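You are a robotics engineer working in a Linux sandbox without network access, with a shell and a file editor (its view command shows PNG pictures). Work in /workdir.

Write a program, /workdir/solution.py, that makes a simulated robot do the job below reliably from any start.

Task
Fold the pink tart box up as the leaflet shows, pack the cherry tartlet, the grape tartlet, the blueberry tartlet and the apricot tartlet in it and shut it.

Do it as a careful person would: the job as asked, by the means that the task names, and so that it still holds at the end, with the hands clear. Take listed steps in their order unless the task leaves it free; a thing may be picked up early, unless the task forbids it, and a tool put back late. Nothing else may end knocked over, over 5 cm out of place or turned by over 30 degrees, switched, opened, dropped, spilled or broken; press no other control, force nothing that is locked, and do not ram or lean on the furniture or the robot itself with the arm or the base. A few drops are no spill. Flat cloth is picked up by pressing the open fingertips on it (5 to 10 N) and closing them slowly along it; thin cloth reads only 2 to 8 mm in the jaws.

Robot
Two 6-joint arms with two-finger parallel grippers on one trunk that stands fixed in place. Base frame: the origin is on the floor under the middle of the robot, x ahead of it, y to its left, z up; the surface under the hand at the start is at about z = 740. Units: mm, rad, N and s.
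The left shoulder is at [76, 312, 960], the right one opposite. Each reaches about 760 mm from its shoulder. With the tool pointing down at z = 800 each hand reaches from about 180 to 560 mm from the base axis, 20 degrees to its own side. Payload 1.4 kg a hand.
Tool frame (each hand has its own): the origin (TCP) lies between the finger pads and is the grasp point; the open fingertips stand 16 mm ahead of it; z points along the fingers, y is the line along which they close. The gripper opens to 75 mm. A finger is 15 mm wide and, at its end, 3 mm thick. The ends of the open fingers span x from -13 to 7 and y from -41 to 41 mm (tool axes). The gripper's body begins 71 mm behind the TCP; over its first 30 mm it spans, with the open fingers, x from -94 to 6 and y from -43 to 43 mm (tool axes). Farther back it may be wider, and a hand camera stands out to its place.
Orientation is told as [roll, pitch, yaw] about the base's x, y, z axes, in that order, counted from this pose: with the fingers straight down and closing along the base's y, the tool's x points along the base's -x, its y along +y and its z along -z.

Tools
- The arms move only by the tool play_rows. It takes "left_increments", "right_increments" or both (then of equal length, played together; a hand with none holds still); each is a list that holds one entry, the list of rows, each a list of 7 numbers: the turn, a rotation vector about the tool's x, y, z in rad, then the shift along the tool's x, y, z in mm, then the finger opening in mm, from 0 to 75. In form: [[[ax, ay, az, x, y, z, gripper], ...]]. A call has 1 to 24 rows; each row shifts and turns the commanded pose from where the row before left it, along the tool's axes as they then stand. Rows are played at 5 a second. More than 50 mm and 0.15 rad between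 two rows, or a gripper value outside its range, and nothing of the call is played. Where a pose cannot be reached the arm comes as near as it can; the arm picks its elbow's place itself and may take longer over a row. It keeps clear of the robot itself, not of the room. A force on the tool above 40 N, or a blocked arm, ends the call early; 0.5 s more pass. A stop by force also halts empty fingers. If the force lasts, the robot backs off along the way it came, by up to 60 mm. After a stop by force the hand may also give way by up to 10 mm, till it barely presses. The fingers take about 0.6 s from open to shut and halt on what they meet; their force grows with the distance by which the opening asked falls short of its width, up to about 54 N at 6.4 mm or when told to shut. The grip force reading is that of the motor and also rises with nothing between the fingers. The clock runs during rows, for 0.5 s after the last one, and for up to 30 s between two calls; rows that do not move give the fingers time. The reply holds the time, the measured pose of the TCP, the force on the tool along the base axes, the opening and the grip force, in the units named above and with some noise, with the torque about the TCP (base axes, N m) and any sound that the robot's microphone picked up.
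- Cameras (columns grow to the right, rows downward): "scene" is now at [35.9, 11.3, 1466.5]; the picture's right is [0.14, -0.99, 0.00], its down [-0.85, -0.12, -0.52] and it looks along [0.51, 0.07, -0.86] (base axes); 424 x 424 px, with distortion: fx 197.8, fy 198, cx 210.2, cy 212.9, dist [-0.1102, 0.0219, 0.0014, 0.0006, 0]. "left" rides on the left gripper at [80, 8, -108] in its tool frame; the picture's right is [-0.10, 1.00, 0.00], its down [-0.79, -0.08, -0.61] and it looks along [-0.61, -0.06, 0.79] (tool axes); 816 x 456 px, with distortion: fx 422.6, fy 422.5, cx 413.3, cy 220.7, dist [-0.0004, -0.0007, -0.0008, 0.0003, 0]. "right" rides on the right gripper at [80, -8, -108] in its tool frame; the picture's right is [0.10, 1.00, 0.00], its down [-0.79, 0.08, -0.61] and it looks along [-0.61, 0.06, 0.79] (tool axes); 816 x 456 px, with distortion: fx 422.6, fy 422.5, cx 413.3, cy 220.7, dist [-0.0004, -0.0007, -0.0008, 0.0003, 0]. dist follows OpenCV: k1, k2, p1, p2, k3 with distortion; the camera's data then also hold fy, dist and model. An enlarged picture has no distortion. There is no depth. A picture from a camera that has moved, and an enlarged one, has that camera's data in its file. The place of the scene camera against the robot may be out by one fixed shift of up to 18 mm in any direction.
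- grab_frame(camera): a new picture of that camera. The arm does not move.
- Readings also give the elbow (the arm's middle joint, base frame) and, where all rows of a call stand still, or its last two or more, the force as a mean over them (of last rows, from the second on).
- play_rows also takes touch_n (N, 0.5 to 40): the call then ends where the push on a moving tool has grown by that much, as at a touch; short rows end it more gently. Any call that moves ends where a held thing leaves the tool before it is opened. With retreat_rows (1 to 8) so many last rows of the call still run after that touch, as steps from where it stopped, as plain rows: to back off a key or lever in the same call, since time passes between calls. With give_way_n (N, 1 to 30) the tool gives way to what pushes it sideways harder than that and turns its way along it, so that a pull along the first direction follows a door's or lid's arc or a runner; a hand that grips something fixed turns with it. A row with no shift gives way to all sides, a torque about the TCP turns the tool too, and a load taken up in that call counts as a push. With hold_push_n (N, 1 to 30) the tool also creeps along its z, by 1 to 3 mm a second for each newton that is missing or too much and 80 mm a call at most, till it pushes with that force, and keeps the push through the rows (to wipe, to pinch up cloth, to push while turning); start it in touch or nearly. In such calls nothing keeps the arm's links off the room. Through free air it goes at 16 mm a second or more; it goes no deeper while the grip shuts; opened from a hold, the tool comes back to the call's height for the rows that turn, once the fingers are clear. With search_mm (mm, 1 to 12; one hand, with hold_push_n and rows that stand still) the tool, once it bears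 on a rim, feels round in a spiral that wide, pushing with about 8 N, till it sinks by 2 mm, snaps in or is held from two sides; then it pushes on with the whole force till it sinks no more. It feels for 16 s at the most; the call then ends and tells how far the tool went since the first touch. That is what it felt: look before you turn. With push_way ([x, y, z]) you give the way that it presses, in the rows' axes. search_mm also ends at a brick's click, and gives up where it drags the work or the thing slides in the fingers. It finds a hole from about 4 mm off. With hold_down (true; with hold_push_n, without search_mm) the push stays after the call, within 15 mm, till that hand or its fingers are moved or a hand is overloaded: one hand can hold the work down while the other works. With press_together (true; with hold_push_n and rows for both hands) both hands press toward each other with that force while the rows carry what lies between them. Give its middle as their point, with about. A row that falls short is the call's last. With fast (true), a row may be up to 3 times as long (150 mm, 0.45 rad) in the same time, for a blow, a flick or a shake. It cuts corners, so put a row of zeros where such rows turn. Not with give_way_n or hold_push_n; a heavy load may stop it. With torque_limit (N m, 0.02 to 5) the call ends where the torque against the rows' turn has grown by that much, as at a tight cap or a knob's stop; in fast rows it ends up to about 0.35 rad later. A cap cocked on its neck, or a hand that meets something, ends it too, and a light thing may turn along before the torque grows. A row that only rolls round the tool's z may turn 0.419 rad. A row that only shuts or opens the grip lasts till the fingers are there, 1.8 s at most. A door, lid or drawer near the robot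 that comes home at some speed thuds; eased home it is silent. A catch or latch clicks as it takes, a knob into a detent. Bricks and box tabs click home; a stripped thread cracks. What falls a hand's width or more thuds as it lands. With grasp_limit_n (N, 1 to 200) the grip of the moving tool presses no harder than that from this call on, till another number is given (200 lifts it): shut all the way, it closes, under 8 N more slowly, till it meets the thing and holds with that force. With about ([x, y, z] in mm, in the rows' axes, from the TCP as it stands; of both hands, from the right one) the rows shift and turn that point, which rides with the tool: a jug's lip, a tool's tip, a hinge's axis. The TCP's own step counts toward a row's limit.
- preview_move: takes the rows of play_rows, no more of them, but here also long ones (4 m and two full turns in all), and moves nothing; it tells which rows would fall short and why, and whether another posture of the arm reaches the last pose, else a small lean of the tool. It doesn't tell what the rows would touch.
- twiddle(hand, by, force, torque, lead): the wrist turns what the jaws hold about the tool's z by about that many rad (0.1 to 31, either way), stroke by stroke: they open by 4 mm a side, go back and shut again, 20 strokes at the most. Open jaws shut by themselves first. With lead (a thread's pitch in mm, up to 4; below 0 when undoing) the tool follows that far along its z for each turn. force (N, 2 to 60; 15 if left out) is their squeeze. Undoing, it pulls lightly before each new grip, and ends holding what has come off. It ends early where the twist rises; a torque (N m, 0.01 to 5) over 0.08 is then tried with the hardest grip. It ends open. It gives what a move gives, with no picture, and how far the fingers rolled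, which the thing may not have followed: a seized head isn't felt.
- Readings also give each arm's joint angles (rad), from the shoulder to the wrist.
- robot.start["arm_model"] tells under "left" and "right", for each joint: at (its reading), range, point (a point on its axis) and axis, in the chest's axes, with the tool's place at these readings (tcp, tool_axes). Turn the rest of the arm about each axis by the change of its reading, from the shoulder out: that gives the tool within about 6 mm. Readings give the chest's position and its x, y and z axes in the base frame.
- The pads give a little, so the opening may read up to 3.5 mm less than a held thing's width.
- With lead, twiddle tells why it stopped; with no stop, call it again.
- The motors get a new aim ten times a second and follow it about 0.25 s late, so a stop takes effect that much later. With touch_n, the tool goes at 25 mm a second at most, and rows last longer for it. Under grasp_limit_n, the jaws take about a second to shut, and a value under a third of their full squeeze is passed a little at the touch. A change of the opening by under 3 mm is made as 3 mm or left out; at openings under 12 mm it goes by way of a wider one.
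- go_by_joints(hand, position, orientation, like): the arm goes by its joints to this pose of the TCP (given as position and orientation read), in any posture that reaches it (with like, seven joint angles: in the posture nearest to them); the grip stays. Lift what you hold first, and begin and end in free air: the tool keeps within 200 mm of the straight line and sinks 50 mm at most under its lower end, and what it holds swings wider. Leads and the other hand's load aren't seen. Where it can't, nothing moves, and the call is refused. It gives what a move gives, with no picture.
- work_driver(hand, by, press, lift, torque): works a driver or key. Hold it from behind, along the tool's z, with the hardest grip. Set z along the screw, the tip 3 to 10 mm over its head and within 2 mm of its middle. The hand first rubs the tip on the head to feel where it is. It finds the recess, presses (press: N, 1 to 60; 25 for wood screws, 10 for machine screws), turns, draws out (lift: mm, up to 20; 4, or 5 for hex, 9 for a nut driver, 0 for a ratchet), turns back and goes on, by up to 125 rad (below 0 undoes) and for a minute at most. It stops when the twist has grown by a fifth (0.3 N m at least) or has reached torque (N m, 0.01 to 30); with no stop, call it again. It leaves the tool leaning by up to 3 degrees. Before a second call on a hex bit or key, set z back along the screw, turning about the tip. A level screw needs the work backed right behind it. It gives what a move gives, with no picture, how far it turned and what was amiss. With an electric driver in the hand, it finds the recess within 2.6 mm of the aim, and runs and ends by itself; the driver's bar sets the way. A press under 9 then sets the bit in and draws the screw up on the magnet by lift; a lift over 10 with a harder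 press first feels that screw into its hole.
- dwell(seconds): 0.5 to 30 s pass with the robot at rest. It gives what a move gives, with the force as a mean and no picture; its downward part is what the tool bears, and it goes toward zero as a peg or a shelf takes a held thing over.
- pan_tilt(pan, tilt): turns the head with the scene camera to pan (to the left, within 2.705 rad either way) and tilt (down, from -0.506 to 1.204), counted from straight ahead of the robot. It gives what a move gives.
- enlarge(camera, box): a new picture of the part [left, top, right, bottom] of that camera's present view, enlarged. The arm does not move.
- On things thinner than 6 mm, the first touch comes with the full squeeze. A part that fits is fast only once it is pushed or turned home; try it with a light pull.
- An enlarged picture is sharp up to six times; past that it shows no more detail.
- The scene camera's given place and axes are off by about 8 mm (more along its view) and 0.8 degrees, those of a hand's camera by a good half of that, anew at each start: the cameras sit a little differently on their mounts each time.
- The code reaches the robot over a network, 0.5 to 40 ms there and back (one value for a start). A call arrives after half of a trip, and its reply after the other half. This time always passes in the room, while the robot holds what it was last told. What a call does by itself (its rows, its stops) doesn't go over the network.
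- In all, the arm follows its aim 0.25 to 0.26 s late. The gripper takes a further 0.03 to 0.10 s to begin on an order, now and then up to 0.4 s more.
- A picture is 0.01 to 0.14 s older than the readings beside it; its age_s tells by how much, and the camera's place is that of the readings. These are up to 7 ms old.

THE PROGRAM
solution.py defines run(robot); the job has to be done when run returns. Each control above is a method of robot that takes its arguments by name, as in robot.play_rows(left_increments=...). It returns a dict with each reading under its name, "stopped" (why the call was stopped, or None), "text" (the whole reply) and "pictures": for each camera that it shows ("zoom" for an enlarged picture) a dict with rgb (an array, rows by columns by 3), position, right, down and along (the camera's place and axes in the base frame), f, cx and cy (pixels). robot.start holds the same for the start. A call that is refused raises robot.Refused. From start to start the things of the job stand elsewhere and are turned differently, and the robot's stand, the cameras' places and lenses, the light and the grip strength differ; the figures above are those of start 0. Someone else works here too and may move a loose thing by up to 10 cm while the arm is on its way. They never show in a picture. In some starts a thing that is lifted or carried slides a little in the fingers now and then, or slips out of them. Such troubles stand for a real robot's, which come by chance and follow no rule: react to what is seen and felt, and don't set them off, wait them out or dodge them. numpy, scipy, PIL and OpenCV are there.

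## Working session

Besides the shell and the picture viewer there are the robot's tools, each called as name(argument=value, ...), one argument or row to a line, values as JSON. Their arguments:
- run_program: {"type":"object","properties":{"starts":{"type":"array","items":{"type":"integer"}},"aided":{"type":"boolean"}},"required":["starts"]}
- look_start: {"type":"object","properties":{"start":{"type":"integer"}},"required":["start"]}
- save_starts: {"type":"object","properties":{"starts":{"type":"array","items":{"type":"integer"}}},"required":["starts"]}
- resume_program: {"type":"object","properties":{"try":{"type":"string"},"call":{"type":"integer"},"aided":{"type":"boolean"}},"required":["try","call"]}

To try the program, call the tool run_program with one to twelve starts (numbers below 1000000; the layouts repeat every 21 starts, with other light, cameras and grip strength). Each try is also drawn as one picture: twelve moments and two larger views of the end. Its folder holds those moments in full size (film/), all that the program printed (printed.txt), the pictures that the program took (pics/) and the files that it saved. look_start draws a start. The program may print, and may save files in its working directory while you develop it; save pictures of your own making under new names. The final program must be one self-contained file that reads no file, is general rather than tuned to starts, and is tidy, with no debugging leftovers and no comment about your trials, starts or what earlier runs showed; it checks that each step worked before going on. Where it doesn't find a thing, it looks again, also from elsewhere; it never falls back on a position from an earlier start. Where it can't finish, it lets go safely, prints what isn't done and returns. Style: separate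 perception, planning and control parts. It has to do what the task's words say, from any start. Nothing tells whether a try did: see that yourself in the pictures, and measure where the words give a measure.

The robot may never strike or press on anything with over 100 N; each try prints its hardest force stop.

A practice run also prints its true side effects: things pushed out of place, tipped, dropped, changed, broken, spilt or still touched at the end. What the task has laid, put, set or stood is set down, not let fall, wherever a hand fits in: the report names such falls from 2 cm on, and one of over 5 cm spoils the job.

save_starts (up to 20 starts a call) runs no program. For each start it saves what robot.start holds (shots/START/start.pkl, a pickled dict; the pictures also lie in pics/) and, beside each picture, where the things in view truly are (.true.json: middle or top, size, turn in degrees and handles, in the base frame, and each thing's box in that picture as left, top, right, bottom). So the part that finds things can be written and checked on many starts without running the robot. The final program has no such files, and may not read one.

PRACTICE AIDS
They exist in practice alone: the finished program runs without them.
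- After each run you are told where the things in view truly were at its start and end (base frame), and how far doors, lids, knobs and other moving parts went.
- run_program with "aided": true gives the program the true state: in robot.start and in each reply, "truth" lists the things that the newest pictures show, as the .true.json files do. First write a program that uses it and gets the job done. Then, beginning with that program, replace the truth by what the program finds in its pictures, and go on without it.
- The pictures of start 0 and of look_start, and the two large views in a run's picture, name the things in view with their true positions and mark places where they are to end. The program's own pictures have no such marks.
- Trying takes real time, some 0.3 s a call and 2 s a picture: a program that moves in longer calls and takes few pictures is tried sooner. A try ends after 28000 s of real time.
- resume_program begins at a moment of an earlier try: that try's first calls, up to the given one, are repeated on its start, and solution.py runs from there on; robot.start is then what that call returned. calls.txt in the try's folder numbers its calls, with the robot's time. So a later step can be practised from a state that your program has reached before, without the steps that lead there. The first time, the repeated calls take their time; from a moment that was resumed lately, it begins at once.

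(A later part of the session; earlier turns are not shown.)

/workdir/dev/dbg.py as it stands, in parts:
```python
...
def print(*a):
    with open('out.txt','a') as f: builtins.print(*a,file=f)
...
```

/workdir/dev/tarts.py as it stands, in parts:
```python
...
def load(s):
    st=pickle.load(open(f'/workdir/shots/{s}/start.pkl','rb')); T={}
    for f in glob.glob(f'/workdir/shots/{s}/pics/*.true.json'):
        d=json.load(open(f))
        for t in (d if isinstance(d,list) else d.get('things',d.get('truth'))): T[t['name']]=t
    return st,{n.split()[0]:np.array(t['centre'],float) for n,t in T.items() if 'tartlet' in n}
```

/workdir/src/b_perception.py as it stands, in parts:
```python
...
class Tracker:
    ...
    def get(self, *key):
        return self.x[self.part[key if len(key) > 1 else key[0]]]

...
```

```bash
cd /workdir; ls runs | tail -8; awk '/== CP.* bears/,/== CP.* wings/' runs/065_start1/out.txt | cut -c1-170 | head -120
```

```text
064_start4
064_start5
064_start6
064_start9
065_start0
065_start1
065_start4
065_start6
== CP 332 t=485 bears | (412,-187,1)y-5 NS=90 FS=89 NFE=90 FFE=90 NBE=88 FBE=90 front=89 rim=91 inner=88 
#333 let_go l[-3 8 76] e[1 -1 -3] F[0 -0 -2] g0/35 | (411,-186,2)y-5 
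  look#335 r 0.75 46 err(-6,-1,-0) 
#336 prise r[-66 -232 4][-126 -232 1] e[-2 -2 1] F[4 -2 14] g60/0 | 
#337 prise r[-82 -232 3][-121 -232 2] e[-7 -2 1] F[0 -1 14] g39/18 | (411,-187,2)y-5 NW=2 
#338 prise r[-80 -231 2][-108 -231 27] e[3 -1 -3] F[-3 0 21] g38/19 | NW=45 
#339 leave r[-86 -232 71][-161 -232 71] e[-0 -2 1] F[3 -1 -1] g75/0 | NW=18 
  look#341 r 0.89 55 err(-9,-0,-0) NW=18/18 score
#342 tilt_up r[-47 -232 2][-122 -232 1] e[-1 -2 -1] F[-3 -3 17] g75/0 | 
#343 tilt_up r[-50 -233 2][-117 -232 2] e[-2 -2 -1] F[-1 -3 21] g68/10 | NW=19 
#344 tilt_up r[-51 -232 2][-112 -232 13] e[0 -2 -1] F[-3 -2 22] g62/9 | NW=37 
#345 tilt_up r[-53 -233 3][-105 -232 22] e[-0 -2 -2] F[-1 0 20] g56/7 | NW=50 
#346 tilt_up r[-55 -232 2][-97 -232 28] e[-2 -2 -3] F[-3 0 21] g49/1 | (412,-187,2)y-5 NW=63 
#347 tilt_up r[-59 -233 2][-89 -233 30] e[-6 -3 -4] F[-4 1 21] g41/0 | (415,-185,2)y-2 NW=30 
#349 leave r[-54 -229 72][-129 -229 72] e[-1 1 2] F[2 0 -0] g75/0 | (416,-184,2)y-2 
  look#351 r 0.84 46 err(-9,-2,-0) NW=30/30 score
#352 tilt_up r[-43 -233 2][-118 -233 -0] e[-1 -3 -2] F[-3 -1 18] g75/0 | 
#353 tilt_up r[-44 -233 2][-115 -233 1] e[-2 -3 -1] F[-3 -2 18] g71/6 | (415,-184,2)y-2 NW=31 
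#354 tilt_up r[-45 -233 2][-107 -233 12] e[1 -3 -2] F[-1 -2 20] g63/7 | NW=53 
#355 tilt_up r[-44 -233 2][-94 -233 20] e[3 -3 -3] F[-3 0 20] g53/1 | NW=78 
#356 tilt_up r[-45 -233 2][-79 -233 22] e[3 -3 -4] F[-3 -0 21] g40/0 | NW=104 
#358 leave r[-47 -232 70][-122 -232 70] e[0 -2 -0] F[3 -1 1] g75/0 | NW=56 
  look#360 r 0.83 49 err(-9,-3,-0) NW=56/56 score
#361 fold_over r[-30 -233 2][-105 -232 0] e[0 -3 -1] F[-1 -2 16] g75/0 | (416,-184,2)y-2 
#362 fold_over r[-34 -232 3][-54 -232 8] e[-2 -2 -1] F[3 -0 16] g21/0 | (415,-184,2)y-2 NW=168 
#364 fold_over r[-33 -232 3][-76 -233 27] e[-2 -2 -1] F[3 -1 16] g49/0 | NW=105 
#365 leave r[-32 -232 72][-107 -232 72] e[1 -2 2] F[4 -2 -1] g75/0 | NW=97 
  look#367 r 0.49 38 err(-8,-3,-0) NW=97/97 score
  look#369 r 0.78 53 err(-7,-3,-0) 
#370 prise r[67 -234 1][128 -234 -2] e[3 -4 -2] F[-3 -1 15] g61/0 | 
#371 prise r[80 -234 1][120 -235 -1] e[5 -5 -2] F[-1 -1 15] g40/10 | (417,-185,2)y-2 FW=2 
#372 prise r[77 -236 2][105 -236 27] e[-3 -6 -4] F[0 0 14] g37/18 | FW=47 
#373 leave r[97 -233 73][172 -233 77] e[14 -3 5] F[-6 1 1] g75/0 | (417,-184,2)y-2 FW=18 
  look#375 r 0.80 55 err(-8,-2,-0) FW=19/18 score
#376 tilt_up r[48 -234 0][122 -233 -2] e[1 -3 -3] F[-1 2 21] g75/0 | 
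#377 tilt_up r[48 -233 1][115 -233 -0] e[1 -3 -2] F[5 -0 16] g67/8 | FW=19 
#378 tilt_up r[51 -234 2][109 -233 13] e[0 -4 -2] F[4 -1 16] g60/7 | FW=42 
#379 tilt_up r[51 -234 2][100 -233 23] e[-0 -4 -3] F[4 -1 15] g53/0 | FW=61 
#380 tilt_up r[54 -235 3][90 -234 29] e[3 -5 -3] F[6 -1 8] g44/0 | (414,-183,2)y-4 FW=62 
#381 tilt_up r[51 -234 2][76 -233 29] e[0 -4 -5] F[2 0 14] g37/7 | (409,-180,2)y-6 FW=58 
#383 leave r[63 -233 72][137 -233 76] e[12 -4 4] F[-5 1 1] g75/0 | FW=28 
  look#385 r 0.81 43 err(-7,-2,-0) FW=28/28 score
#386 tilt_up r[46 -232 1][120 -232 -1] e[2 -2 -3] F[4 0 20] g74/0 | 
#387 tilt_up r[47 -232 2][112 -232 0] e[1 -2 -2] F[3 0 16] g65/8 | FW=30 
#388 tilt_up r[48 -233 2][105 -232 13] e[-1 -2 -2] F[3 -1 16] g58/6 | FW=53 
#389 tilt_up r[49 -233 2][93 -233 21] e[-2 -3 -3] F[2 -1 15] g48/4 | FW=75 
#390 tilt_up r[51 -234 3][82 -233 25] e[1 -4 -3] F[6 -0 9] g38/0 | (406,-178,2)y-8 FW=80 
#392 leave r[59 -234 70][134 -234 73] e[9 -4 1] F[-4 2 1] g75/0 | (402,-175,2)y-9 FW=39 
  look#394 r 0.75 42 err(-7,-2,-0) FW=39/39 score
#395 tilt_up r[42 -233 1][117 -233 -1] e[2 -3 -3] F[2 0 20] g75/0 | 
#396 tilt_up r[43 -233 2][98 -232 -0] e[-4 -2 -2] F[2 -1 17] g55/4 | FW=58 
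#397 tilt_up r[42 -233 2][86 -233 10] e[-4 -3 -2] F[2 -1 18] g44/1 | FW=85 
#398 tilt_up r[40 -233 2][74 -233 16] e[-6 -3 -3] F[3 -0 17] g37/0 | FW=104 
#399 tilt_up r[41 -234 2][63 -234 17] e[-6 -4 -5] F[-3 -0 21] g26/0 | FW=126 
#401 leave r[54 -231 69][128 -231 72] e[7 -1 0] F[-5 1 1] g75/0 | FW=70 
  look#403 r 0.66 45 err(-6,-2,-1) FW=69/70 score
#404 fold_over r[30 -232 1][105 -232 -0] e[1 -2 -2] F[1 1 18] g75/0 | 
#405 fold_over r[32 -233 2][55 -233 7] e[3 -3 -2] F[-2 -2 20] g24/0 | FW=164 
#407 fold_over r[30 -233 2][78 -234 23] e[1 -4 -2] F[-3 -1 20] g52/0 | FW=97 
#408 leave r[41 -232 73][116 -232 75] e[9 -2 4] F[-4 0 1] g75/0 | (401,-175,2)y-10 FW=95 
  look#410 r 0.71 30 err(-8,-2,1) FW=95/95 score
== CP 410 t=634 wings | (401,-175,2)y-10 NS=90 FS=89 NFE=90 FFE=90 FBE=90 front=89 rim=91 inner=88 FW=95 
```

```bash
cd /workdir; awk '/== CP.* roll/,/== CP.* rim/' runs/065_start6/out.txt | cut -c1-200; echo; awk '/== CP.* roll/,/== CP.* rim/' runs/065_start4/out.txt | cut -c1-200;  awk '/== CP.* pre /,/== CP.* roll/' runs/065_start6/out.txt | cut -c1-200 | tail -22
```

```text
== CP 287 t=431 roll | (400,-184,2)y-5 NS=90 FS=90 NFE=90 FFE=90 NBE=-17 FBE=-14 front=90 rim=70 inner=109 

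== CP 271 t=410 roll | (409,-193,2)y-2 NS=90 FS=91 NFE=90 FFE=90 NBE=-18 FBE=-14 front=90 rim=77 inner=102 
#267 roll_front l[-1 77 80][-1 103 40] e[-1 4 -2] F[-6 6 3] g47/0 | NFE=90 rim=12 inner=9 
#268 roll_front l[1 69 77][1 100 36] e[1 5 -1] F[-4 6 5] g51/0 | FFE=91 rim=24 inner=12 
#269 roll_front l[1 59 69][1 96 30] e[1 4 -3] F[-6 7 4] g54/0 | FFE=92 rim=48 
#270 roll_front l[0 49 63][-0 91 29] e[-0 -2 -3] F[-1 3 1] g54/0 | NFE=92 FFE=94 rim=66 inner=11 
#271 roll_front l[0 49 58][-0 92 32] e[-0 0 0] F[1 2 1] g51/0 | FS=87 rim=73 
#272 roll_front l[-0 47 51][-1 94 31] e[-1 1 -0] F[-0 1 1] g51/0 | FS=89 rim=85 
#273 roll_front l[-1 46 46][-1 91 33] e[-1 -0 3] F[-4 6 3] g47/0 | FS=90 NFE=90 rim=92 
#274 roll_front l[-0 45 41][-0 88 33] e[-0 -2 6] F[-4 7 5] g44/0 | rim=96 inner=12 
#275 roll_front l[1 44 34][1 88 30] e[1 -4 7] F[-5 7 6] g44/0 | FS=90 FFE=93 rim=98 inner=21 
#276 roll_front l[2 46 26][2 88 22] e[2 -3 -1] F[-2 1 6] g42/2 | inner=32 
#277 roll_front l[3 52 21][3 87 19] e[3 -2 1] F[-4 6 4] g35/1 | FFE=92 inner=43 
#278 roll_front l[3 57 19][3 87 19] e[3 -4 5] F[-6 8 5] g30/3 | inner=50 
squeeze 12 24.1 9.8 (400,-184,1)y-5 NS=90 FS=90 NFE=90 FFE=90 NBE=-17 FBE=-14 front=90 rim=97 inner=60  None
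squeeze 22 23.4 17.9 (400,-184,1)y-5 NS=90 FS=90 NFE=90 FFE=90 NBE=-17 FBE=-14 front=90 rim=95 inner=63  None
squeeze 35 21.1 29.5 (400,-184,1)y-5 NS=90 FS=90 NFE=90 FFE=90 NBE=-17 FBE=-14 front=90 rim=88 inner=73  None
squeeze 50 8.6 44.7 (400,-184,1)y-5 NS=90 FS=90 NFE=90 FFE=90 NBE=-17 FBE=-14 front=90 rim=69 inner=111  None
squeeze 5 9.2 8.7 (400,-184,1)y-5 NS=90 FS=90 NFE=90 FFE=90 NBE=-17 FBE=-14 front=90 rim=71 inner=109 
open (400,-184,1)y-5 NS=90 FS=90 NFE=90 FFE=90 NBE=-17 FBE=-14 front=90 rim=70 inner=109 
#285 roll_front l[-0 68 73][-0 98 74] e[-0 -0 -6] F[-0 -0 -2] g30/0 | 
#286 let_go r[6 -39 79] e[4 -2 1] F[-0 0 -2] g0/38 | (400,-184,2)y-5 
  look#287 l 0.38 31 err(5,-4,-1) 
== CP 287 t=431 roll | (400,-184,2)y-5 NS=90 FS=90 NFE=90 FFE=90 NBE=-17 FBE=-14 front=90 rim=70 inner=109 
```

```bash
cd /workdir; for s in 6 4 1; do echo start $s; grep -n "== CP" runs/065_start$s/out.txt | cut -c1-30 | tr '\n' ' '; echo; grep -E "press_rim|SOUND|squeeze " runs/065_start$s/out.txt | cut -c1-190; done; python3 - <<'E'
import pickle
L=pickle.load(open('runs/065_start6/log.pkl','rb'))
print(L[5][2].keys())
t=[x for x in L if x[2].get('truth')][0][2]['truth']
for a in t[:3]+t[8:10]: print(a)
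E
```

```text
start 6
15:== CP 38 t=57 prep | (391,- 82:== CP 121 t=212 sides | (38 120:== CP 165 t=274 sides2 | ( 159:== CP 217 t=348 ears | (39 186:== CP 254 t=390 pre | (400 218:== CP 287 t=431 roll | (40 225:== CP 299 t=450 rim | (399 257:== CP 339 t=503 bears | (4 337:== CP 441 t=699 wings | (3 360:== CP 467 t=745 flap | (38 381:== CP 496 t=783 carry | (3 394:== CP 514 t=824 near | (38 460:== CP 603 t=955 pack | (38 488:== CP 638 t=997 lower | (3 520:== CP 668 t=1023 tuck | (4 525:== CP 674 t=1039 press | ( 
squeeze 12 24.1 9.8 (400,-184,1)y-5 NS=90 FS=90 NFE=90 FFE=90 NBE=-17 FBE=-14 front=90 rim=97 inner=60  None
squeeze 22 23.4 17.9 (400,-184,1)y-5 NS=90 FS=90 NFE=90 FFE=90 NBE=-17 FBE=-14 front=90 rim=95 inner=63  None
squeeze 35 21.1 29.5 (400,-184,1)y-5 NS=90 FS=90 NFE=90 FFE=90 NBE=-17 FBE=-14 front=90 rim=88 inner=73  None
squeeze 50 8.6 44.7 (400,-184,1)y-5 NS=90 FS=90 NFE=90 FFE=90 NBE=-17 FBE=-14 front=90 rim=69 inner=111  None
squeeze 5 9.2 8.7 (400,-184,1)y-5 NS=90 FS=90 NFE=90 FFE=90 NBE=-17 FBE=-14 front=90 rim=71 inner=109 
#291 press_rim r[35 81 61][-40 80 61] e[-2 1 -1] F[1 -1 1] g75/0 | 
#296 press_rim r[37 82 55][-38 82 55] e[-1 3 3] F[3 3 14] g75/0 | (400,-184,1)y-5 
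#297 press_rim r[36 82 54][-38 82 54] e[-1 3 2] F[1 4 20] g75/0 | 
#298 press_rim r[36 82 53][-39 82 53] e[-2 3 1] F[0 -0 24] g75/0 | 
start 4
13:== CP 31 t=46 prep | (400,- 72:== CP 105 t=188 sides | (39 116:== CP 155 t=256 sides2 | ( 155:== CP 204 t=328 ears | (41 179:== CP 238 t=369 pre | (409 211:== CP 271 t=410 roll | (40 219:== CP 279 t=427 rim | (409 251:== CP 319 t=480 bears | (4 
squeeze 12 25.3 11.9 (409,-193,1)y-2 NS=90 FS=91 NFE=90 FFE=90 NBE=-18 FBE=-14 front=90 rim=97 inner=61  None
squeeze 22 24.6 19.0 (409,-193,1)y-2 NS=90 FS=91 NFE=90 FFE=90 NBE=-18 FBE=-14 front=90 rim=94 inner=64  None
squeeze 35 14.1 21.4 (409,-193,1)y-2 NS=90 FS=91 NFE=90 FFE=90 NBE=-18 FBE=-14 front=90 rim=70 inner=103  None
squeeze 50 9.0 51.7 (409,-193,1)y-2 NS=90 FS=91 NFE=90 FFE=90 NBE=-18 FBE=-14 front=90 rim=70 inner=110  None
squeeze 5 9.3 8.9 (409,-193,1)y-2 NS=90 FS=91 NFE=90 FFE=90 NBE=-18 FBE=-14 front=90 rim=72 inner=108 
#275 press_rim r[-37 78 61][37 79 62] e[-0 -0 -0] F[1 -0 1] g75/0 | 
   SOUND 276 heard: click, click ['heard']
#276 press_rim r[-38 78 53][36 79 53] e[-1 -0 1] F[-0 -0 12] g75/0 | (409,-193,1)y-2 rim=81 inner=98 
#277 press_rim r[-38 78 51][36 78 51] e[-1 -1 -1] F[0 -1 16] g75/0 | rim=89 inner=90 
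#278 press_rim r[-39 77 51][36 78 50] e[-1 -2 -2] F[1 -0 22] g75/0 | rim=90 inner=89 
start 1
15:== CP 38 t=56 prep | (417,- 69:== CP 105 t=183 sides | (40 123:== CP 165 t=259 sides2 | ( 162:== CP 215 t=331 ears | (41 185:== CP 246 t=369 pre | (412 218:== CP 280 t=411 roll | (41 226:== CP 292 t=431 rim | (412 258:== CP 332 t=485 bears | (4 319:== CP 410 t=634 wings | (4 342:== CP 437 t=682 flap | (40 363:== CP 466 t=720 carry | (4 373:== CP 479 t=751 near | (37 439:== CP 576 t=887 pack | (37 467:== CP 609 t=926 lower | (3 505:== CP 645 t=956 tuck | (39 519:== CP 660 t=980 press | (3 
squeeze 12 26.1 8.7 (412,-186,1)y-5 NS=90 FS=90 NFE=90 FFE=90 NBE=-16 FBE=-10 front=90 rim=97 inner=60  None
squeeze 22 24.3 18.1 (412,-186,1)y-5 NS=90 FS=89 NFE=90 FFE=90 NBE=-16 FBE=-10 front=90 rim=91 inner=69  None
squeeze 35 8.9 29.6 (412,-186,1)y-5 NS=90 FS=89 NFE=90 FFE=90 NBE=-16 FBE=-10 front=90 rim=70 inner=110  None
squeeze 5 9.3 7.2 (412,-186,1)y-5 NS=90 FS=89 NFE=90 FFE=90 NBE=-16 FBE=-10 front=90 rim=73 inner=107 
#284 press_rim r[-39 80 62][36 81 62] e[-1 2 -0] F[0 0 2] g75/0 | 
   SOUND 289 heard: click, click ['heard']
#289 press_rim r[35 78 51][-40 78 52] e[-3 -1 -1] F[0 1 13] g75/0 | rim=83 inner=96 
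#290 press_rim r[34 78 49][-41 78 50] e[-3 -1 -3] F[-3 -0 16] g75/0 | rim=87 inner=92 
#291 press_rim r[34 78 48][-41 78 48] e[-4 -1 -4] F[-5 -1 22] g75/0 | (412,-186,1)y-5 front=90 rim=90 inner=89 
dict_keys(['stopped', '3.80 times; it has an f, cx and cy of its own', 'truth'])
{'name': 'pink tart box', 'centre': [410.0, -92.0, 742.0], 'size': [163.0, 173.0, 3.0], 'yaw': -180.0, 'tilt': 0, 'foot_top_z': [740.0, 743.0]}
{'name': 'cherry tartlet', 'centre': [359.0, 411.0, 762.0], 'size': [54.0, 53.0, 20.0], 'yaw': -124.0, 'tilt': 0, 'foot_top_z': [752.0, 772.0]}
{'name': 'pink tart box inside', 'top': [410.0, -94.0, 743.0], 'size': [136.0, 136.0], 'yaw': -180.0}
{'name': 'pink tart box front wall', 'centre': [410.0, 19.0, 741.0], 'moves': 'turns', 'axis': [1.0, 0.0, 0.0], 'pivot': [410.0, -6.0, 741.0], 'now': 0.0, 'shut_open': [90.0, 0.0]}
{'name': 'pink tart box wall top', 'centre': [410.0, 47.0, 741.0], 'moves': 'turns', 'axis': [1.0, 0.0, 0.0], 'pivot': [410.0, 43.0, 741.0], 'now': -0.0, 'shut_open': [90.0, 0.0]}
```

```bash
cd /workdir; awk '/== CP 319/,/END/' runs/065_start4/out.txt | cut -c1-130 | grep -v leave | sed -n '28,75p'; cat dev/marg.py dev/dry.py
```

```text
#359 prise r[74 -234 3][120 -234 -0] e[2 -4 -1] F[-1 -1 18] g46/17 | (412,-194,2)y0 
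#360 prise r[74 -233 4][99 -233 26] e[-4 -3 -6] F[1 -0 11] g33/0 | (411,-194,2)y0 FW=5 
  look#363 r 0.75 46 err(-0,-4,-0) FW=5/5 score
#364 prise r[67 -234 3][128 -234 -0] e[3 -4 -1] F[-8 2 18] g61/0 | 
#365 prise r[75 -234 3][121 -235 0] e[3 -4 -1] F[-1 -1 18] g46/16 | (413,-194,2)y0 
#366 prise r[74 -233 5][99 -233 27] e[-5 -3 -5] F[3 0 9] g34/0 | 
  look#369 r 0.70 45 err(1,-5,-1) FW=5/5 score
#370 prise r[67 -234 3][128 -234 -0] e[3 -4 -0] F[-6 1 17] g60/0 | 
#371 prise r[74 -234 3][120 -235 0] e[2 -4 -1] F[2 -1 18] g47/17 | (414,-194,2)y0 FW=6 
#372 prise r[73 -234 5][98 -234 27] e[-5 -4 -5] F[4 1 8] g34/0 | 
  look#375 r 0.69 43 err(1,-6,-1) FW=5/5 score
#376 prise r[65 -234 3][126 -234 -0] e[1 -4 -0] F[-3 1 18] g61/0 | 
#377 prise r[75 -234 2][120 -235 -0] e[3 -5 -1] F[1 -0 18] g45/16 | (415,-194,2)y0 
#378 prise r[75 -234 5][100 -234 27] e[-4 -4 -5] F[4 -0 7] g33/0 | (414,-193,2)y0 FW=7 
  look#381 r 0.71 45 err(1,-6,0) FW=7/7 score
#382 tilt_up r[48 -235 2][122 -236 -0] e[-0 -5 -1] F[4 -1 19] g75/0 | 
#383 tilt_up r[50 -235 3][116 -235 1] e[1 -5 -1] F[4 -0 17] g67/11 | FW=9 
#384 tilt_up r[54 -236 3][111 -236 15] e[1 -6 -1] F[2 1 16] g57/4 | (413,-192,2)y-1 FW=22 
#385 tilt_up r[54 -235 4][102 -235 25] e[-0 -5 -2] F[3 0 14] g52/0 | FW=8 
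#386 tilt_up r[54 -234 5][93 -234 33] e[0 -4 -2] F[6 -0 7] g48/0 | 
#387 tilt_up r[51 -237 3][80 -237 36] e[-2 -7 -3] F[2 -0 14] g44/0 | (412,-192,2)y-2 
  look#391 r 0.78 47 err(1,-5,0) FW=7/8 score
#392 tilt_up r[48 -234 2][122 -235 0] e[-0 -5 -1] F[4 -0 21] g75/0 | 
#393 tilt_up r[48 -234 3][117 -234 1] e[-0 -4 -0] F[4 -0 16] g68/13 | FW=9 
#394 tilt_up r[51 -235 4][111 -234 16] e[-0 -4 -0] F[4 -0 18] g62/6 | FW=29 
#395 tilt_up r[52 -234 4][102 -233 25] e[-0 -3 -2] F[3 0 15] g54/0 | (410,-191,2)y-3 FW=12 
#396 tilt_up r[52 -234 4][93 -233 34] e[1 -3 -1] F[4 -1 8] g51/0 | 
#397 tilt_up r[49 -235 4][77 -235 36] e[-2 -5 -3] F[2 1 13] g43/0 | (409,-191,2)y-3 
  look#401 r 0.75 45 err(-0,-5,-0) FW=11/12 score
#402 tilt_up r[48 -235 2][123 -235 0] e[1 -5 -1] F[1 1 20] g75/0 | 
#403 tilt_up r[49 -234 3][117 -234 2] e[1 -4 -0] F[3 0 16] g68/10 | FW=13 
#404 tilt_up r[51 -235 3][111 -235 15] e[-0 -5 -0] F[4 -1 16] g61/6 | FW=33 
#405 tilt_up r[54 -235 4][103 -235 25] e[1 -5 -2] F[3 0 14] g53/0 | (408,-190,2)y-4 FW=12 
#406 tilt_up r[54 -234 5][94 -233 33] e[2 -4 -1] F[6 -0 8] g49/0 | 
#407 tilt_up r[50 -235 3][78 -235 34] e[-2 -5 -4] F[1 0 13] g41/0 | (407,-189,2)y-4 
  look#411 r 0.75 45 err(1,-6,0) FW=11/12 score
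#412 tilt_up r[48 -235 2][123 -235 1] e[1 -5 -1] F[3 -0 22] g75/0 | 
#413 tilt_up r[49 -234 3][116 -235 2] e[0 -4 -0] F[3 0 17] g68/7 | FW=13 
#414 tilt_up r[52 -234 4][111 -234 15] e[1 -4 -0] F[3 -1 16] g61/7 | FW=35 
#415 tilt_up r[53 -234 4][102 -234 25] e[0 -4 -2] F[3 -1 15] g53/1 | (405,-188,2)y-5 FW=39 
#416 tilt_up r[53 -234 5][92 -233 33] e[1 -4 -1] F[6 -1 8] g48/0 | (404,-188,2)y-6 FW=16 
#417 tilt_up r[49 -236 3][76 -236 33] e[-3 -6 -4] F[2 1 13] g41/0 | (402,-187,2)y-6 
  look#421 r 0.75 44 err(-0,-5,-0) FW=16/16 score
#422 tilt_up r[48 -234 3][122 -234 1] e[1 -4 -1] F[0 1 20] g75/0 | 
#423 tilt_up r[48 -234 3][116 -234 2] e[1 -4 -0] F[4 -1 15] g68/11 | FW=18 
#424 tilt_up r[53 -237 4][109 -237 15] e[1 -7 -0] F[2 -0 16] g57/1 | (401,-187,2)y-7 FW=30 
#425 tilt_up r[53 -234 4][101 -234 25] e[1 -4 -1] F[6 -0 14] g53/0 | (401,-186,2)y-7 FW=40 
#426 tilt_up r[52 -235 5][89 -235 31] e[0 -5 -2] F[5 0 8] g45/0 | (399,-186,2)y-8 FW=17 
"""joint margins of plans: exec after import"""
import sys,runpy,pickle,numpy as np
sys.path.insert(0,'/workdir/dev'); import dry
G=runpy.run_path('/workdir/solution.py'); globals().update(G); del print
np.set_printoptions(precision=2,suppress=True,linewidth=200)
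F=dry.Fake(3,G); J=Job(F); M=J.motion; T=J.tracker
def setbox(x,y,yaw=0): T.x[T.part['box'][[0,1,5]]]=[x,y,np.radians(yaw)]
def margin(hand,steps):
    """least joint margin (with the push), the joint, least x of the hand's parts"""
    ch=M.arms[hand].chain; q=None; worst=(9,0); lx=999
    for s in steps:
        q0,miss=T.solve(hand,s.tool,ch.guess(s.tool) if q is None else q)
        if q is None: q0,miss=T.solve(hand,s.tool,(q0+np.pi)%(2*np.pi)-np.pi)
        q=q0
        if miss>1: return 'far'
        c=q+ch.torques(q,s.push[:3],TIP,s.push[3:])/STIFFNESS
        m=np.minimum(np.minimum(q,c)-ch.low,ch.high-np.maximum(q,c)); worst=min(worst,(round(m.min(),2),int(m.argmin())))
        lx=min(lx,min(p[:,0].min()-r for p,r in robot_shapes(ch.forward(c),ch.links(c)[1],s.opening or 0)[:4]))
    return f'{worst[0]:.2f}j{worst[1]}x{lx:.0f}'
BOXES=[(398,-190,0),(385,-200,5),(410,-200,-5),(410,-180,5),(385,-180,-5)]
def over(hand,plan,label=''):
    o=[]
    for b in BOXES: setbox(*b); o.append(margin(hand,plan()))
    print(label,*o)
from scipy.spatial import ConvexHull
def cloud_of(hand,tool,opening):
    ch=M.arms[hand].chain; q=M.posture(hand,tool)
    if q is None: return None
    out=[]
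    for c,pad in robot_shapes(tool,ch.links(q)[1],opening):
        w=np.random.RandomState(0).dirichlet(np.full(len(c),0.15),150); out.append((np.vstack([c,w@c]),pad))
    return out
def apart(lsteps,rsteps):
    """least distance between the arms"""
    from scipy.spatial.distance import cdist
    best=(999,)
    for a in lsteps:
        A=cloud_of('left',a.tool,a.opening or 0)
        for b in rsteps:
            B=cloud_of('right',b.tool,b.opening or 0)
            if A is None or B is None: return 'far'
            best=min(best,min((round(cdist(p,r).min()-u-v),i,j) for i,(p,u) in enumerate(A) for j,(r,v) in enumerate(B)))
    return best
def hand_cloud(opening):
    P=[]
    for z in np.arange(-62,15.1,2.):
        b=np.interp(z,(-62,-35,0,12.3,15),(-60,-42.2,-19.3,-8.7,-7)); t=np.interp(z,(-62,-10,15),(27,6.4,2.2))
        P+=[(x,s*(opening/2+y),z) for s in (1,-1) for x in np.linspace(b,6.5,int((6.5-b)/3)+2) for y in (0,t)]
    P+=[(x,y,z) for x in np.arange(-94,6.1,4) for y in np.linspace(-43,43,22) for z in (-71,-86,-101) if z==-71 or x in(-94,6) or abs(y)==43]
    return np.array(P)
def clear(tool,opening,angles,skip=('base',)):
    """least distance from the hand to each panel, smallest first"""
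    poses=fold(T.box(),angles); W=apply(tool,hand_cloud(opening)); out=[]
    for n in PANELS:
        if n in skip: continue
        L=apply(np.linalg.inv(poses[n]),W); do=PANELS[n].outside(L); dz=np.abs(L[:,2]-1.5)-1.5
        out.append((round(float(np.where((do>0)&(dz>0),np.hypot(do,dz),np.maximum(do,dz)).min()),1),n))
    return min(out)
TRAY=dict.fromkeys(HINGES,1.571); TRAY.update(back=0.,lid=0.,flap=1.75)
"""Kinematic dry run of solution.py: python3 dev/dry.py START"""
import sys,os,json,pickle,runpy,numpy as np
from scipy.spatial.transform import Rotation
def truth_of(n):
    t=json.load(open(f'/workdir/shots/{n}/pics/000_scene.true.json'))
    return t if isinstance(t,list) else [v for v in t.values() if isinstance(v,list)][0]
class Fake:
    class Refused(Exception): pass
    dry=True
    def __init__(s,n,G):
        s.G=G; s.start=pickle.load(open(f'/workdir/shots/{n}/start.pkl','rb')); s.start['truth']=truth_of(n); s.start['truth']+=[dict(name=v,now=0.) for v in ('pink tart box '+x for x in G['TN'].values()) if v not in [t['name'] for t in s.start['truth']]]
        s.ch={h:G['Chain'](s.start,h) for h in G['HANDS']}; s.q={h:c.zero.copy() for h,c in s.ch.items()}
        s.cmd={h:s.ch[h].forward(s.q[h]) for h in s.q}; s.op={h:75. for h in s.q}; s.t=0
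    def reply(s):
        r=dict(s.start); r['clock']=s.t
        for h in s.q:
            T=s.ch[h].forward(s.q[h]); r[h+'_position']=T[:3,3].tolist(); r[h+'_orientation']=Rotation.from_matrix(T[:3,:3]@s.G['POINTING_DOWN']).as_euler('xyz').tolist()
            r[h+'_joint angles']=np.insert(s.q[h],2,0).tolist(); r[h+'_opening']=s.op[h]
        r['pictures']=dict(r['pictures'],zoom=r['pictures']['scene']); r['stopped']=None
        return r
    def play_rows(s,**k):
        for h in s.q:
            rows=k.get(h+'_increments')
            if rows:
                assert 1<=len(rows[0])<=24
                for row in rows[0]:
                    assert np.linalg.norm(row[:3])<=0.15 and np.linalg.norm(row[3:6])<=50 and 0<=row[6]<=75,row
                    s.cmd[h]=s.cmd[h]@s.G['pose'](s.G['turn'](row[:3]),row[3:6]); s.q[h]=s.ch[h].solve(s.cmd[h],s.q[h])[0]; s.op[h]=max(row[6],{20:40,3.5:52}.get(k.get("grasp_limit_n"),0))
                n=len(rows[0])
        s.t+=0.5+0.2*n
        return s.reply()
    def go_by_joints(s,hand,position,orientation,like):
        s.q[hand]=np.delete(like,2); s.cmd[hand]=s.ch[hand].forward(s.q[hand]); s.t+=3; return s.reply()
    def __getattr__(s,n): return lambda **k: s.reply()
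if __name__=='__main__':
    os.makedirs('/workdir/tmp/dry',exist_ok=True); os.chdir('/workdir/tmp/dry')
    G=runpy.run_path('/workdir/solution.py')
    for n in sys.argv[1:]:
        if os.path.exists('out.txt'): os.remove('out.txt')
        F=Fake(int(n),G); b=[t for t in F.start['truth'] if t['name']=='pink tart box'][0]['centre']; G['run'].__globals__['find_blank']=lambda c:([b[0],b[1],0],1)
        try: G['run'](F); print(n,'ok',round(F.t),'s')
        except G['Failed'] as e:
            import traceback; print(n,'FAILED',e,[f.lineno for f in traceback.extract_tb(e.__traceback__)], traceback.extract_tb(e.__traceback__)[2].line[:150])
```

```bash
cd /workdir; for d in runs/06[0-5]_start*; do echo $d; grep -E "^#[0-9]+ prise" $d/out.txt | awk 'NR%3!=1' | sed -E 's/#[0-9]+ prise //; s/e\[[^]]*\] //' | paste - - | cut -c1-170; done 2>/dev/null | head -90
```

```text
runs/060_start12
runs/061_start12
runs/062_start12
runs/063_start12
runs/064_start0
r[-84 3 2][-133 3 -0] F[2 2 14] g49/14 | (422,-188,1)y-1 	r[-82 1 3][-117 1 31] F[-3 -0 18] g45/16 | NS=42 
r[78 6 -0][131 6 -3] F[-2 0 16] g53/16 | (422,-188,1)y-1 	r[80 5 2][111 5 27] F[5 1 6] g40/0 | (421,-188,2)y-1 FS=9 
r[-11 137 0][-10 194 -3] F[-0 0 16] g57/13 | (416,-183,2)y-2 	r[-13 138 3][-13 175 31] F[4 5 12] g46/8 | (415,-188,2)y-2 rim=17 inner=26 
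runs/064_start1
r[-88 -0 3][-132 -0 1] F[-1 0 13] g44/12 | (424,-193,1)y0 NS=1 	r[-85 0 6][-118 0 31] F[-3 1 20] g42/19 | NS=40 
r[80 5 1][131 5 -2] F[3 2 17] g51/19 | (425,-194,1)y0 	r[82 4 3][111 4 27] F[5 1 7] g38/0 | (424,-194,2)y0 FS=2 
r[84 4 1][130 4 -2] F[3 2 18] g46/14 | (425,-194,2)y0 FS=3 	r[83 4 6][115 4 33] F[4 2 10] g42/16 | (425,-194,1)y0 FS=45 
r[-13 151 0][-13 192 -1] F[0 1 17] g41/19 | (419,-191,2)y-2 inner=3 	r[-13 147 4][-13 179 29] F[3 2 16] g41/19 | rim=4 inner=38 
runs/064_start4
r[-83 2 3][-131 2 1] F[2 0 15] g49/16 | (406,-198,1)y1 	r[-83 1 5][-118 1 32] F[-4 0 20] g45/17 | NS=40 
r[83 4 2][130 5 -0] F[-1 -0 19] g47/14 | (407,-199,1)y1 	r[82 4 5][116 4 33] F[2 1 10] g44/16 | FS=42 
r[-14 135 3][-13 194 0] F[-1 -1 17] g59/15 | (404,-194,2)y0 	r[-12 140 5][-13 178 35] F[2 4 14] g49/3 | (404,-196,2)y0 rim=23 inner=21 
r[-75 -230 4][-121 -230 2] F[0 -0 15] g46/16 | (384,-217,2)y-2 	r[-80 -232 5][-109 -232 28] F[-4 1 18] g37/7 | (385,-217,2)y-2 NW=42 
r[74 -234 3][121 -234 0] F[0 -0 17] g47/17 | (400,-216,2)y3 	r[74 -233 5][101 -233 26] F[3 -2 10] g35/0 | FW=5 
r[75 -233 3][120 -233 0] F[1 -1 18] g45/16 | (402,-216,2)y4 	r[77 -233 5][103 -233 26] F[4 -1 9] g34/0 | (401,-216,2)y4 
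r[80 -233 3][120 -233 0] F[-3 1 18] g39/16 | (402,-216,2)y4 FW=7 	r[79 -232 5][108 -232 29] F[4 -0 11] g37/17 | FW=44 
runs/064_start5
r[-83 2 4][-130 2 1] F[-0 0 14] g47/10 | (395,-201,1)y2 	r[-82 3 6][-119 3 32] F[-5 0 19] g45/17 | NS=38 
r[81 2 4][129 2 1] F[-5 -1 17] g48/16 | 	r[83 1 7][115 1 34] F[4 1 8] g42/16 | FS=43 
r[-12 136 3][-12 194 0] F[-1 0 17] g58/14 | (396,-195,2)y2 	r[-10 142 4][-10 179 34] F[-0 3 16] g48/13 | (396,-196,2)y2 rim=18 inner=26 
runs/064_start6
r[-82 2 4][-132 2 1] F[1 0 16] g50/15 | (398,-192,1)y-2 	r[-84 1 5][-118 1 33] F[-2 0 20] g44/16 | NS=42 
r[83 2 3][130 2 0] F[3 2 17] g47/13 | (398,-192,1)y-2 	r[82 2 5][116 2 33] F[3 1 11] g45/16 | FS=43 
r[-13 134 3][-13 193 1] F[-2 -2 17] g60/16 | (397,-188,2)y-3 	r[-13 139 5][-13 177 36] F[3 5 13] g49/9 | (397,-189,2)y-3 rim=25 inner=18 
runs/064_start9
r[-82 1 3][-131 2 1] F[3 0 17] g49/12 | (407,-190,1)y-2 	r[-83 1 5][-119 1 31] F[-3 0 20] g45/17 | NS=40 
r[80 3 2][129 3 -1] F[-1 0 18] g50/14 | (408,-190,1)y-2 	r[82 3 5][115 3 33] F[5 0 10] g44/14 | (407,-190,1)y-2 FS=43 
r[-13 133 2][-13 194 -1] F[0 -0 16] g62/15 | (406,-185,2)y-2 	r[-12 137 4][-13 176 35] F[3 4 13] g50/4 | (406,-188,2)y-2 rim=29 inner=14 
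r[-76 -233 2][-121 -233 -0] F[2 -1 15] g44/14 | (404,-218,2)y-2 	r[-80 -233 2][-110 -233 25] F[-4 1 17] g37/13 | NW=40 
r[73 -234 3][121 -234 0] F[-4 1 18] g48/16 | (405,-219,2)y-2 	r[74 -232 4][101 -232 26] F[4 -1 7] g35/0 | FW=14 
r[-23 -293 3][-23 -344 -0] F[-0 0 18] g51/15 | (380,-217,2)y-8 	r[-22 -299 4][-23 -329 28] F[0 -3 18] g38/5 | (381,-215,2)y-8 flap=45 
runs/065_start0
r[-84 1 2][-132 1 0] F[1 0 14] g49/15 | (416,-182,1)y-1 	r[-81 0 2][-116 0 32] F[-3 -0 21] g45/16 | NS=43 
runs/065_start1
r[-86 2 3][-131 2 1] F[-0 1 17] g44/19 | (417,-186,1)y0 	r[-83 2 5][-117 2 31] F[-2 -0 23] g42/19 | NS=42 
r[83 5 1][130 5 -1] F[-0 0 15] g47/12 | (418,-186,1)y0 	r[86 5 9][114 5 35] F[5 1 10] g38/13 | (417,-186,1)y0 FS=46 
r[-82 -232 3][-121 -232 2] F[0 -1 14] g39/18 | (411,-187,2)y-5 NW=2 	r[-80 -231 2][-108 -231 27] F[-3 0 21] g38/19 | NW=45 
r[80 -234 1][120 -235 -1] F[-1 -1 15] g40/10 | (417,-185,2)y-2 FW=2 	r[77 -236 2][105 -236 27] F[0 0 14] g37/18 | FW=47 
r[-24 -294 2][-23 -343 -0] F[1 -0 18] g48/16 | (401,-178,2)y-10 	r[-23 -299 3][-24 -327 27] F[-5 -4 25] g37/6 | (403,-176,2)y-10 flap=45 
runs/065_start4
r[-82 3 4][-131 3 1] F[1 0 15] g49/16 | (400,-193,1)y1 	r[-82 2 5][-117 2 32] F[-3 -0 23] g44/17 | NS=41 
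r[84 4 2][129 4 -1] F[-5 -1 16] g46/15 | 	r[82 4 4][115 4 34] F[-2 1 16] g45/16 | (400,-193,1)y1 FS=45 
r[-74 -231 4][-122 -231 2] F[0 -1 16] g47/16 | (407,-194,2)y-2 	r[-80 -232 5][-109 -232 27] F[-3 0 21] g37/4 | (408,-194,2)y-2 NW=41 
r[74 -234 3][120 -234 -0] F[-1 -1 18] g46/17 | (412,-194,2)y0 	r[74 -233 4][99 -233 26] F[1 -0 11] g33/0 | (411,-194,2)y0 FW=5 
r[75 -234 3][121 -235 0] F[-1 -1 18] g46/16 | (413,-194,2)y0 	r[74 -233 5][99 -233 27] F[3 0 9] g34/0 | 
r[74 -234 3][120 -235 0] F[2 -1 18] g47/17 | (414,-194,2)y0 FW=6 	r[73 -234 5][98 -234 27] F[4 1 8] g34/0 | 
r[75 -234 2][120 -235 -0] F[1 -0 18] g45/16 | (415,-194,2)y0 	r[75 -234 5][100 -234 27] F[4 -0 7] g33/0 | (414,-193,2)y0 FW=7 
runs/065_start6
r[-82 2 4][-131 2 2] F[0 1 15] g50/16 | (391,-185,1)y-2 	r[-82 1 4][-117 1 33] F[-3 -0 23] g46/16 | NS=42 
r[80 4 2][130 4 -1] F[-2 1 17] g50/14 | (391,-185,1)y-2 	r[81 3 4][109 3 28] F[3 -1 10] g37/0 | FS=2 
r[81 4 2][128 4 -1] F[-0 0 17] g47/5 | 	r[80 4 4][113 4 34] F[1 1 14] g45/16 | (391,-185,1)y-2 FS=47 
r[-75 -233 4][-122 -233 2] F[-0 -0 15] g46/16 | (398,-186,2)y-5 	r[-80 -233 4][-108 -233 29] F[-6 1 19] g37/15 | (398,-185,2)y-5 NW=46 
r[75 -232 3][120 -232 0] F[1 -1 17] g46/16 | (405,-186,2)y-2 	r[74 -231 3][99 -232 25] F[-1 1 15] g33/0 | FW=5 
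r[73 -233 3][120 -233 0] F[-1 0 17] g47/16 | (406,-186,2)y-2 	r[74 -233 4][100 -233 28] F[1 -0 13] g36/0 | FW=11 
r[-26 -295 3][-26 -343 1] F[1 -1 17] g49/15 | (385,-180,2)y-11 	r[-25 -299 4][-25 -328 30] F[-3 -6 19] g39/6 | flap=48 
```

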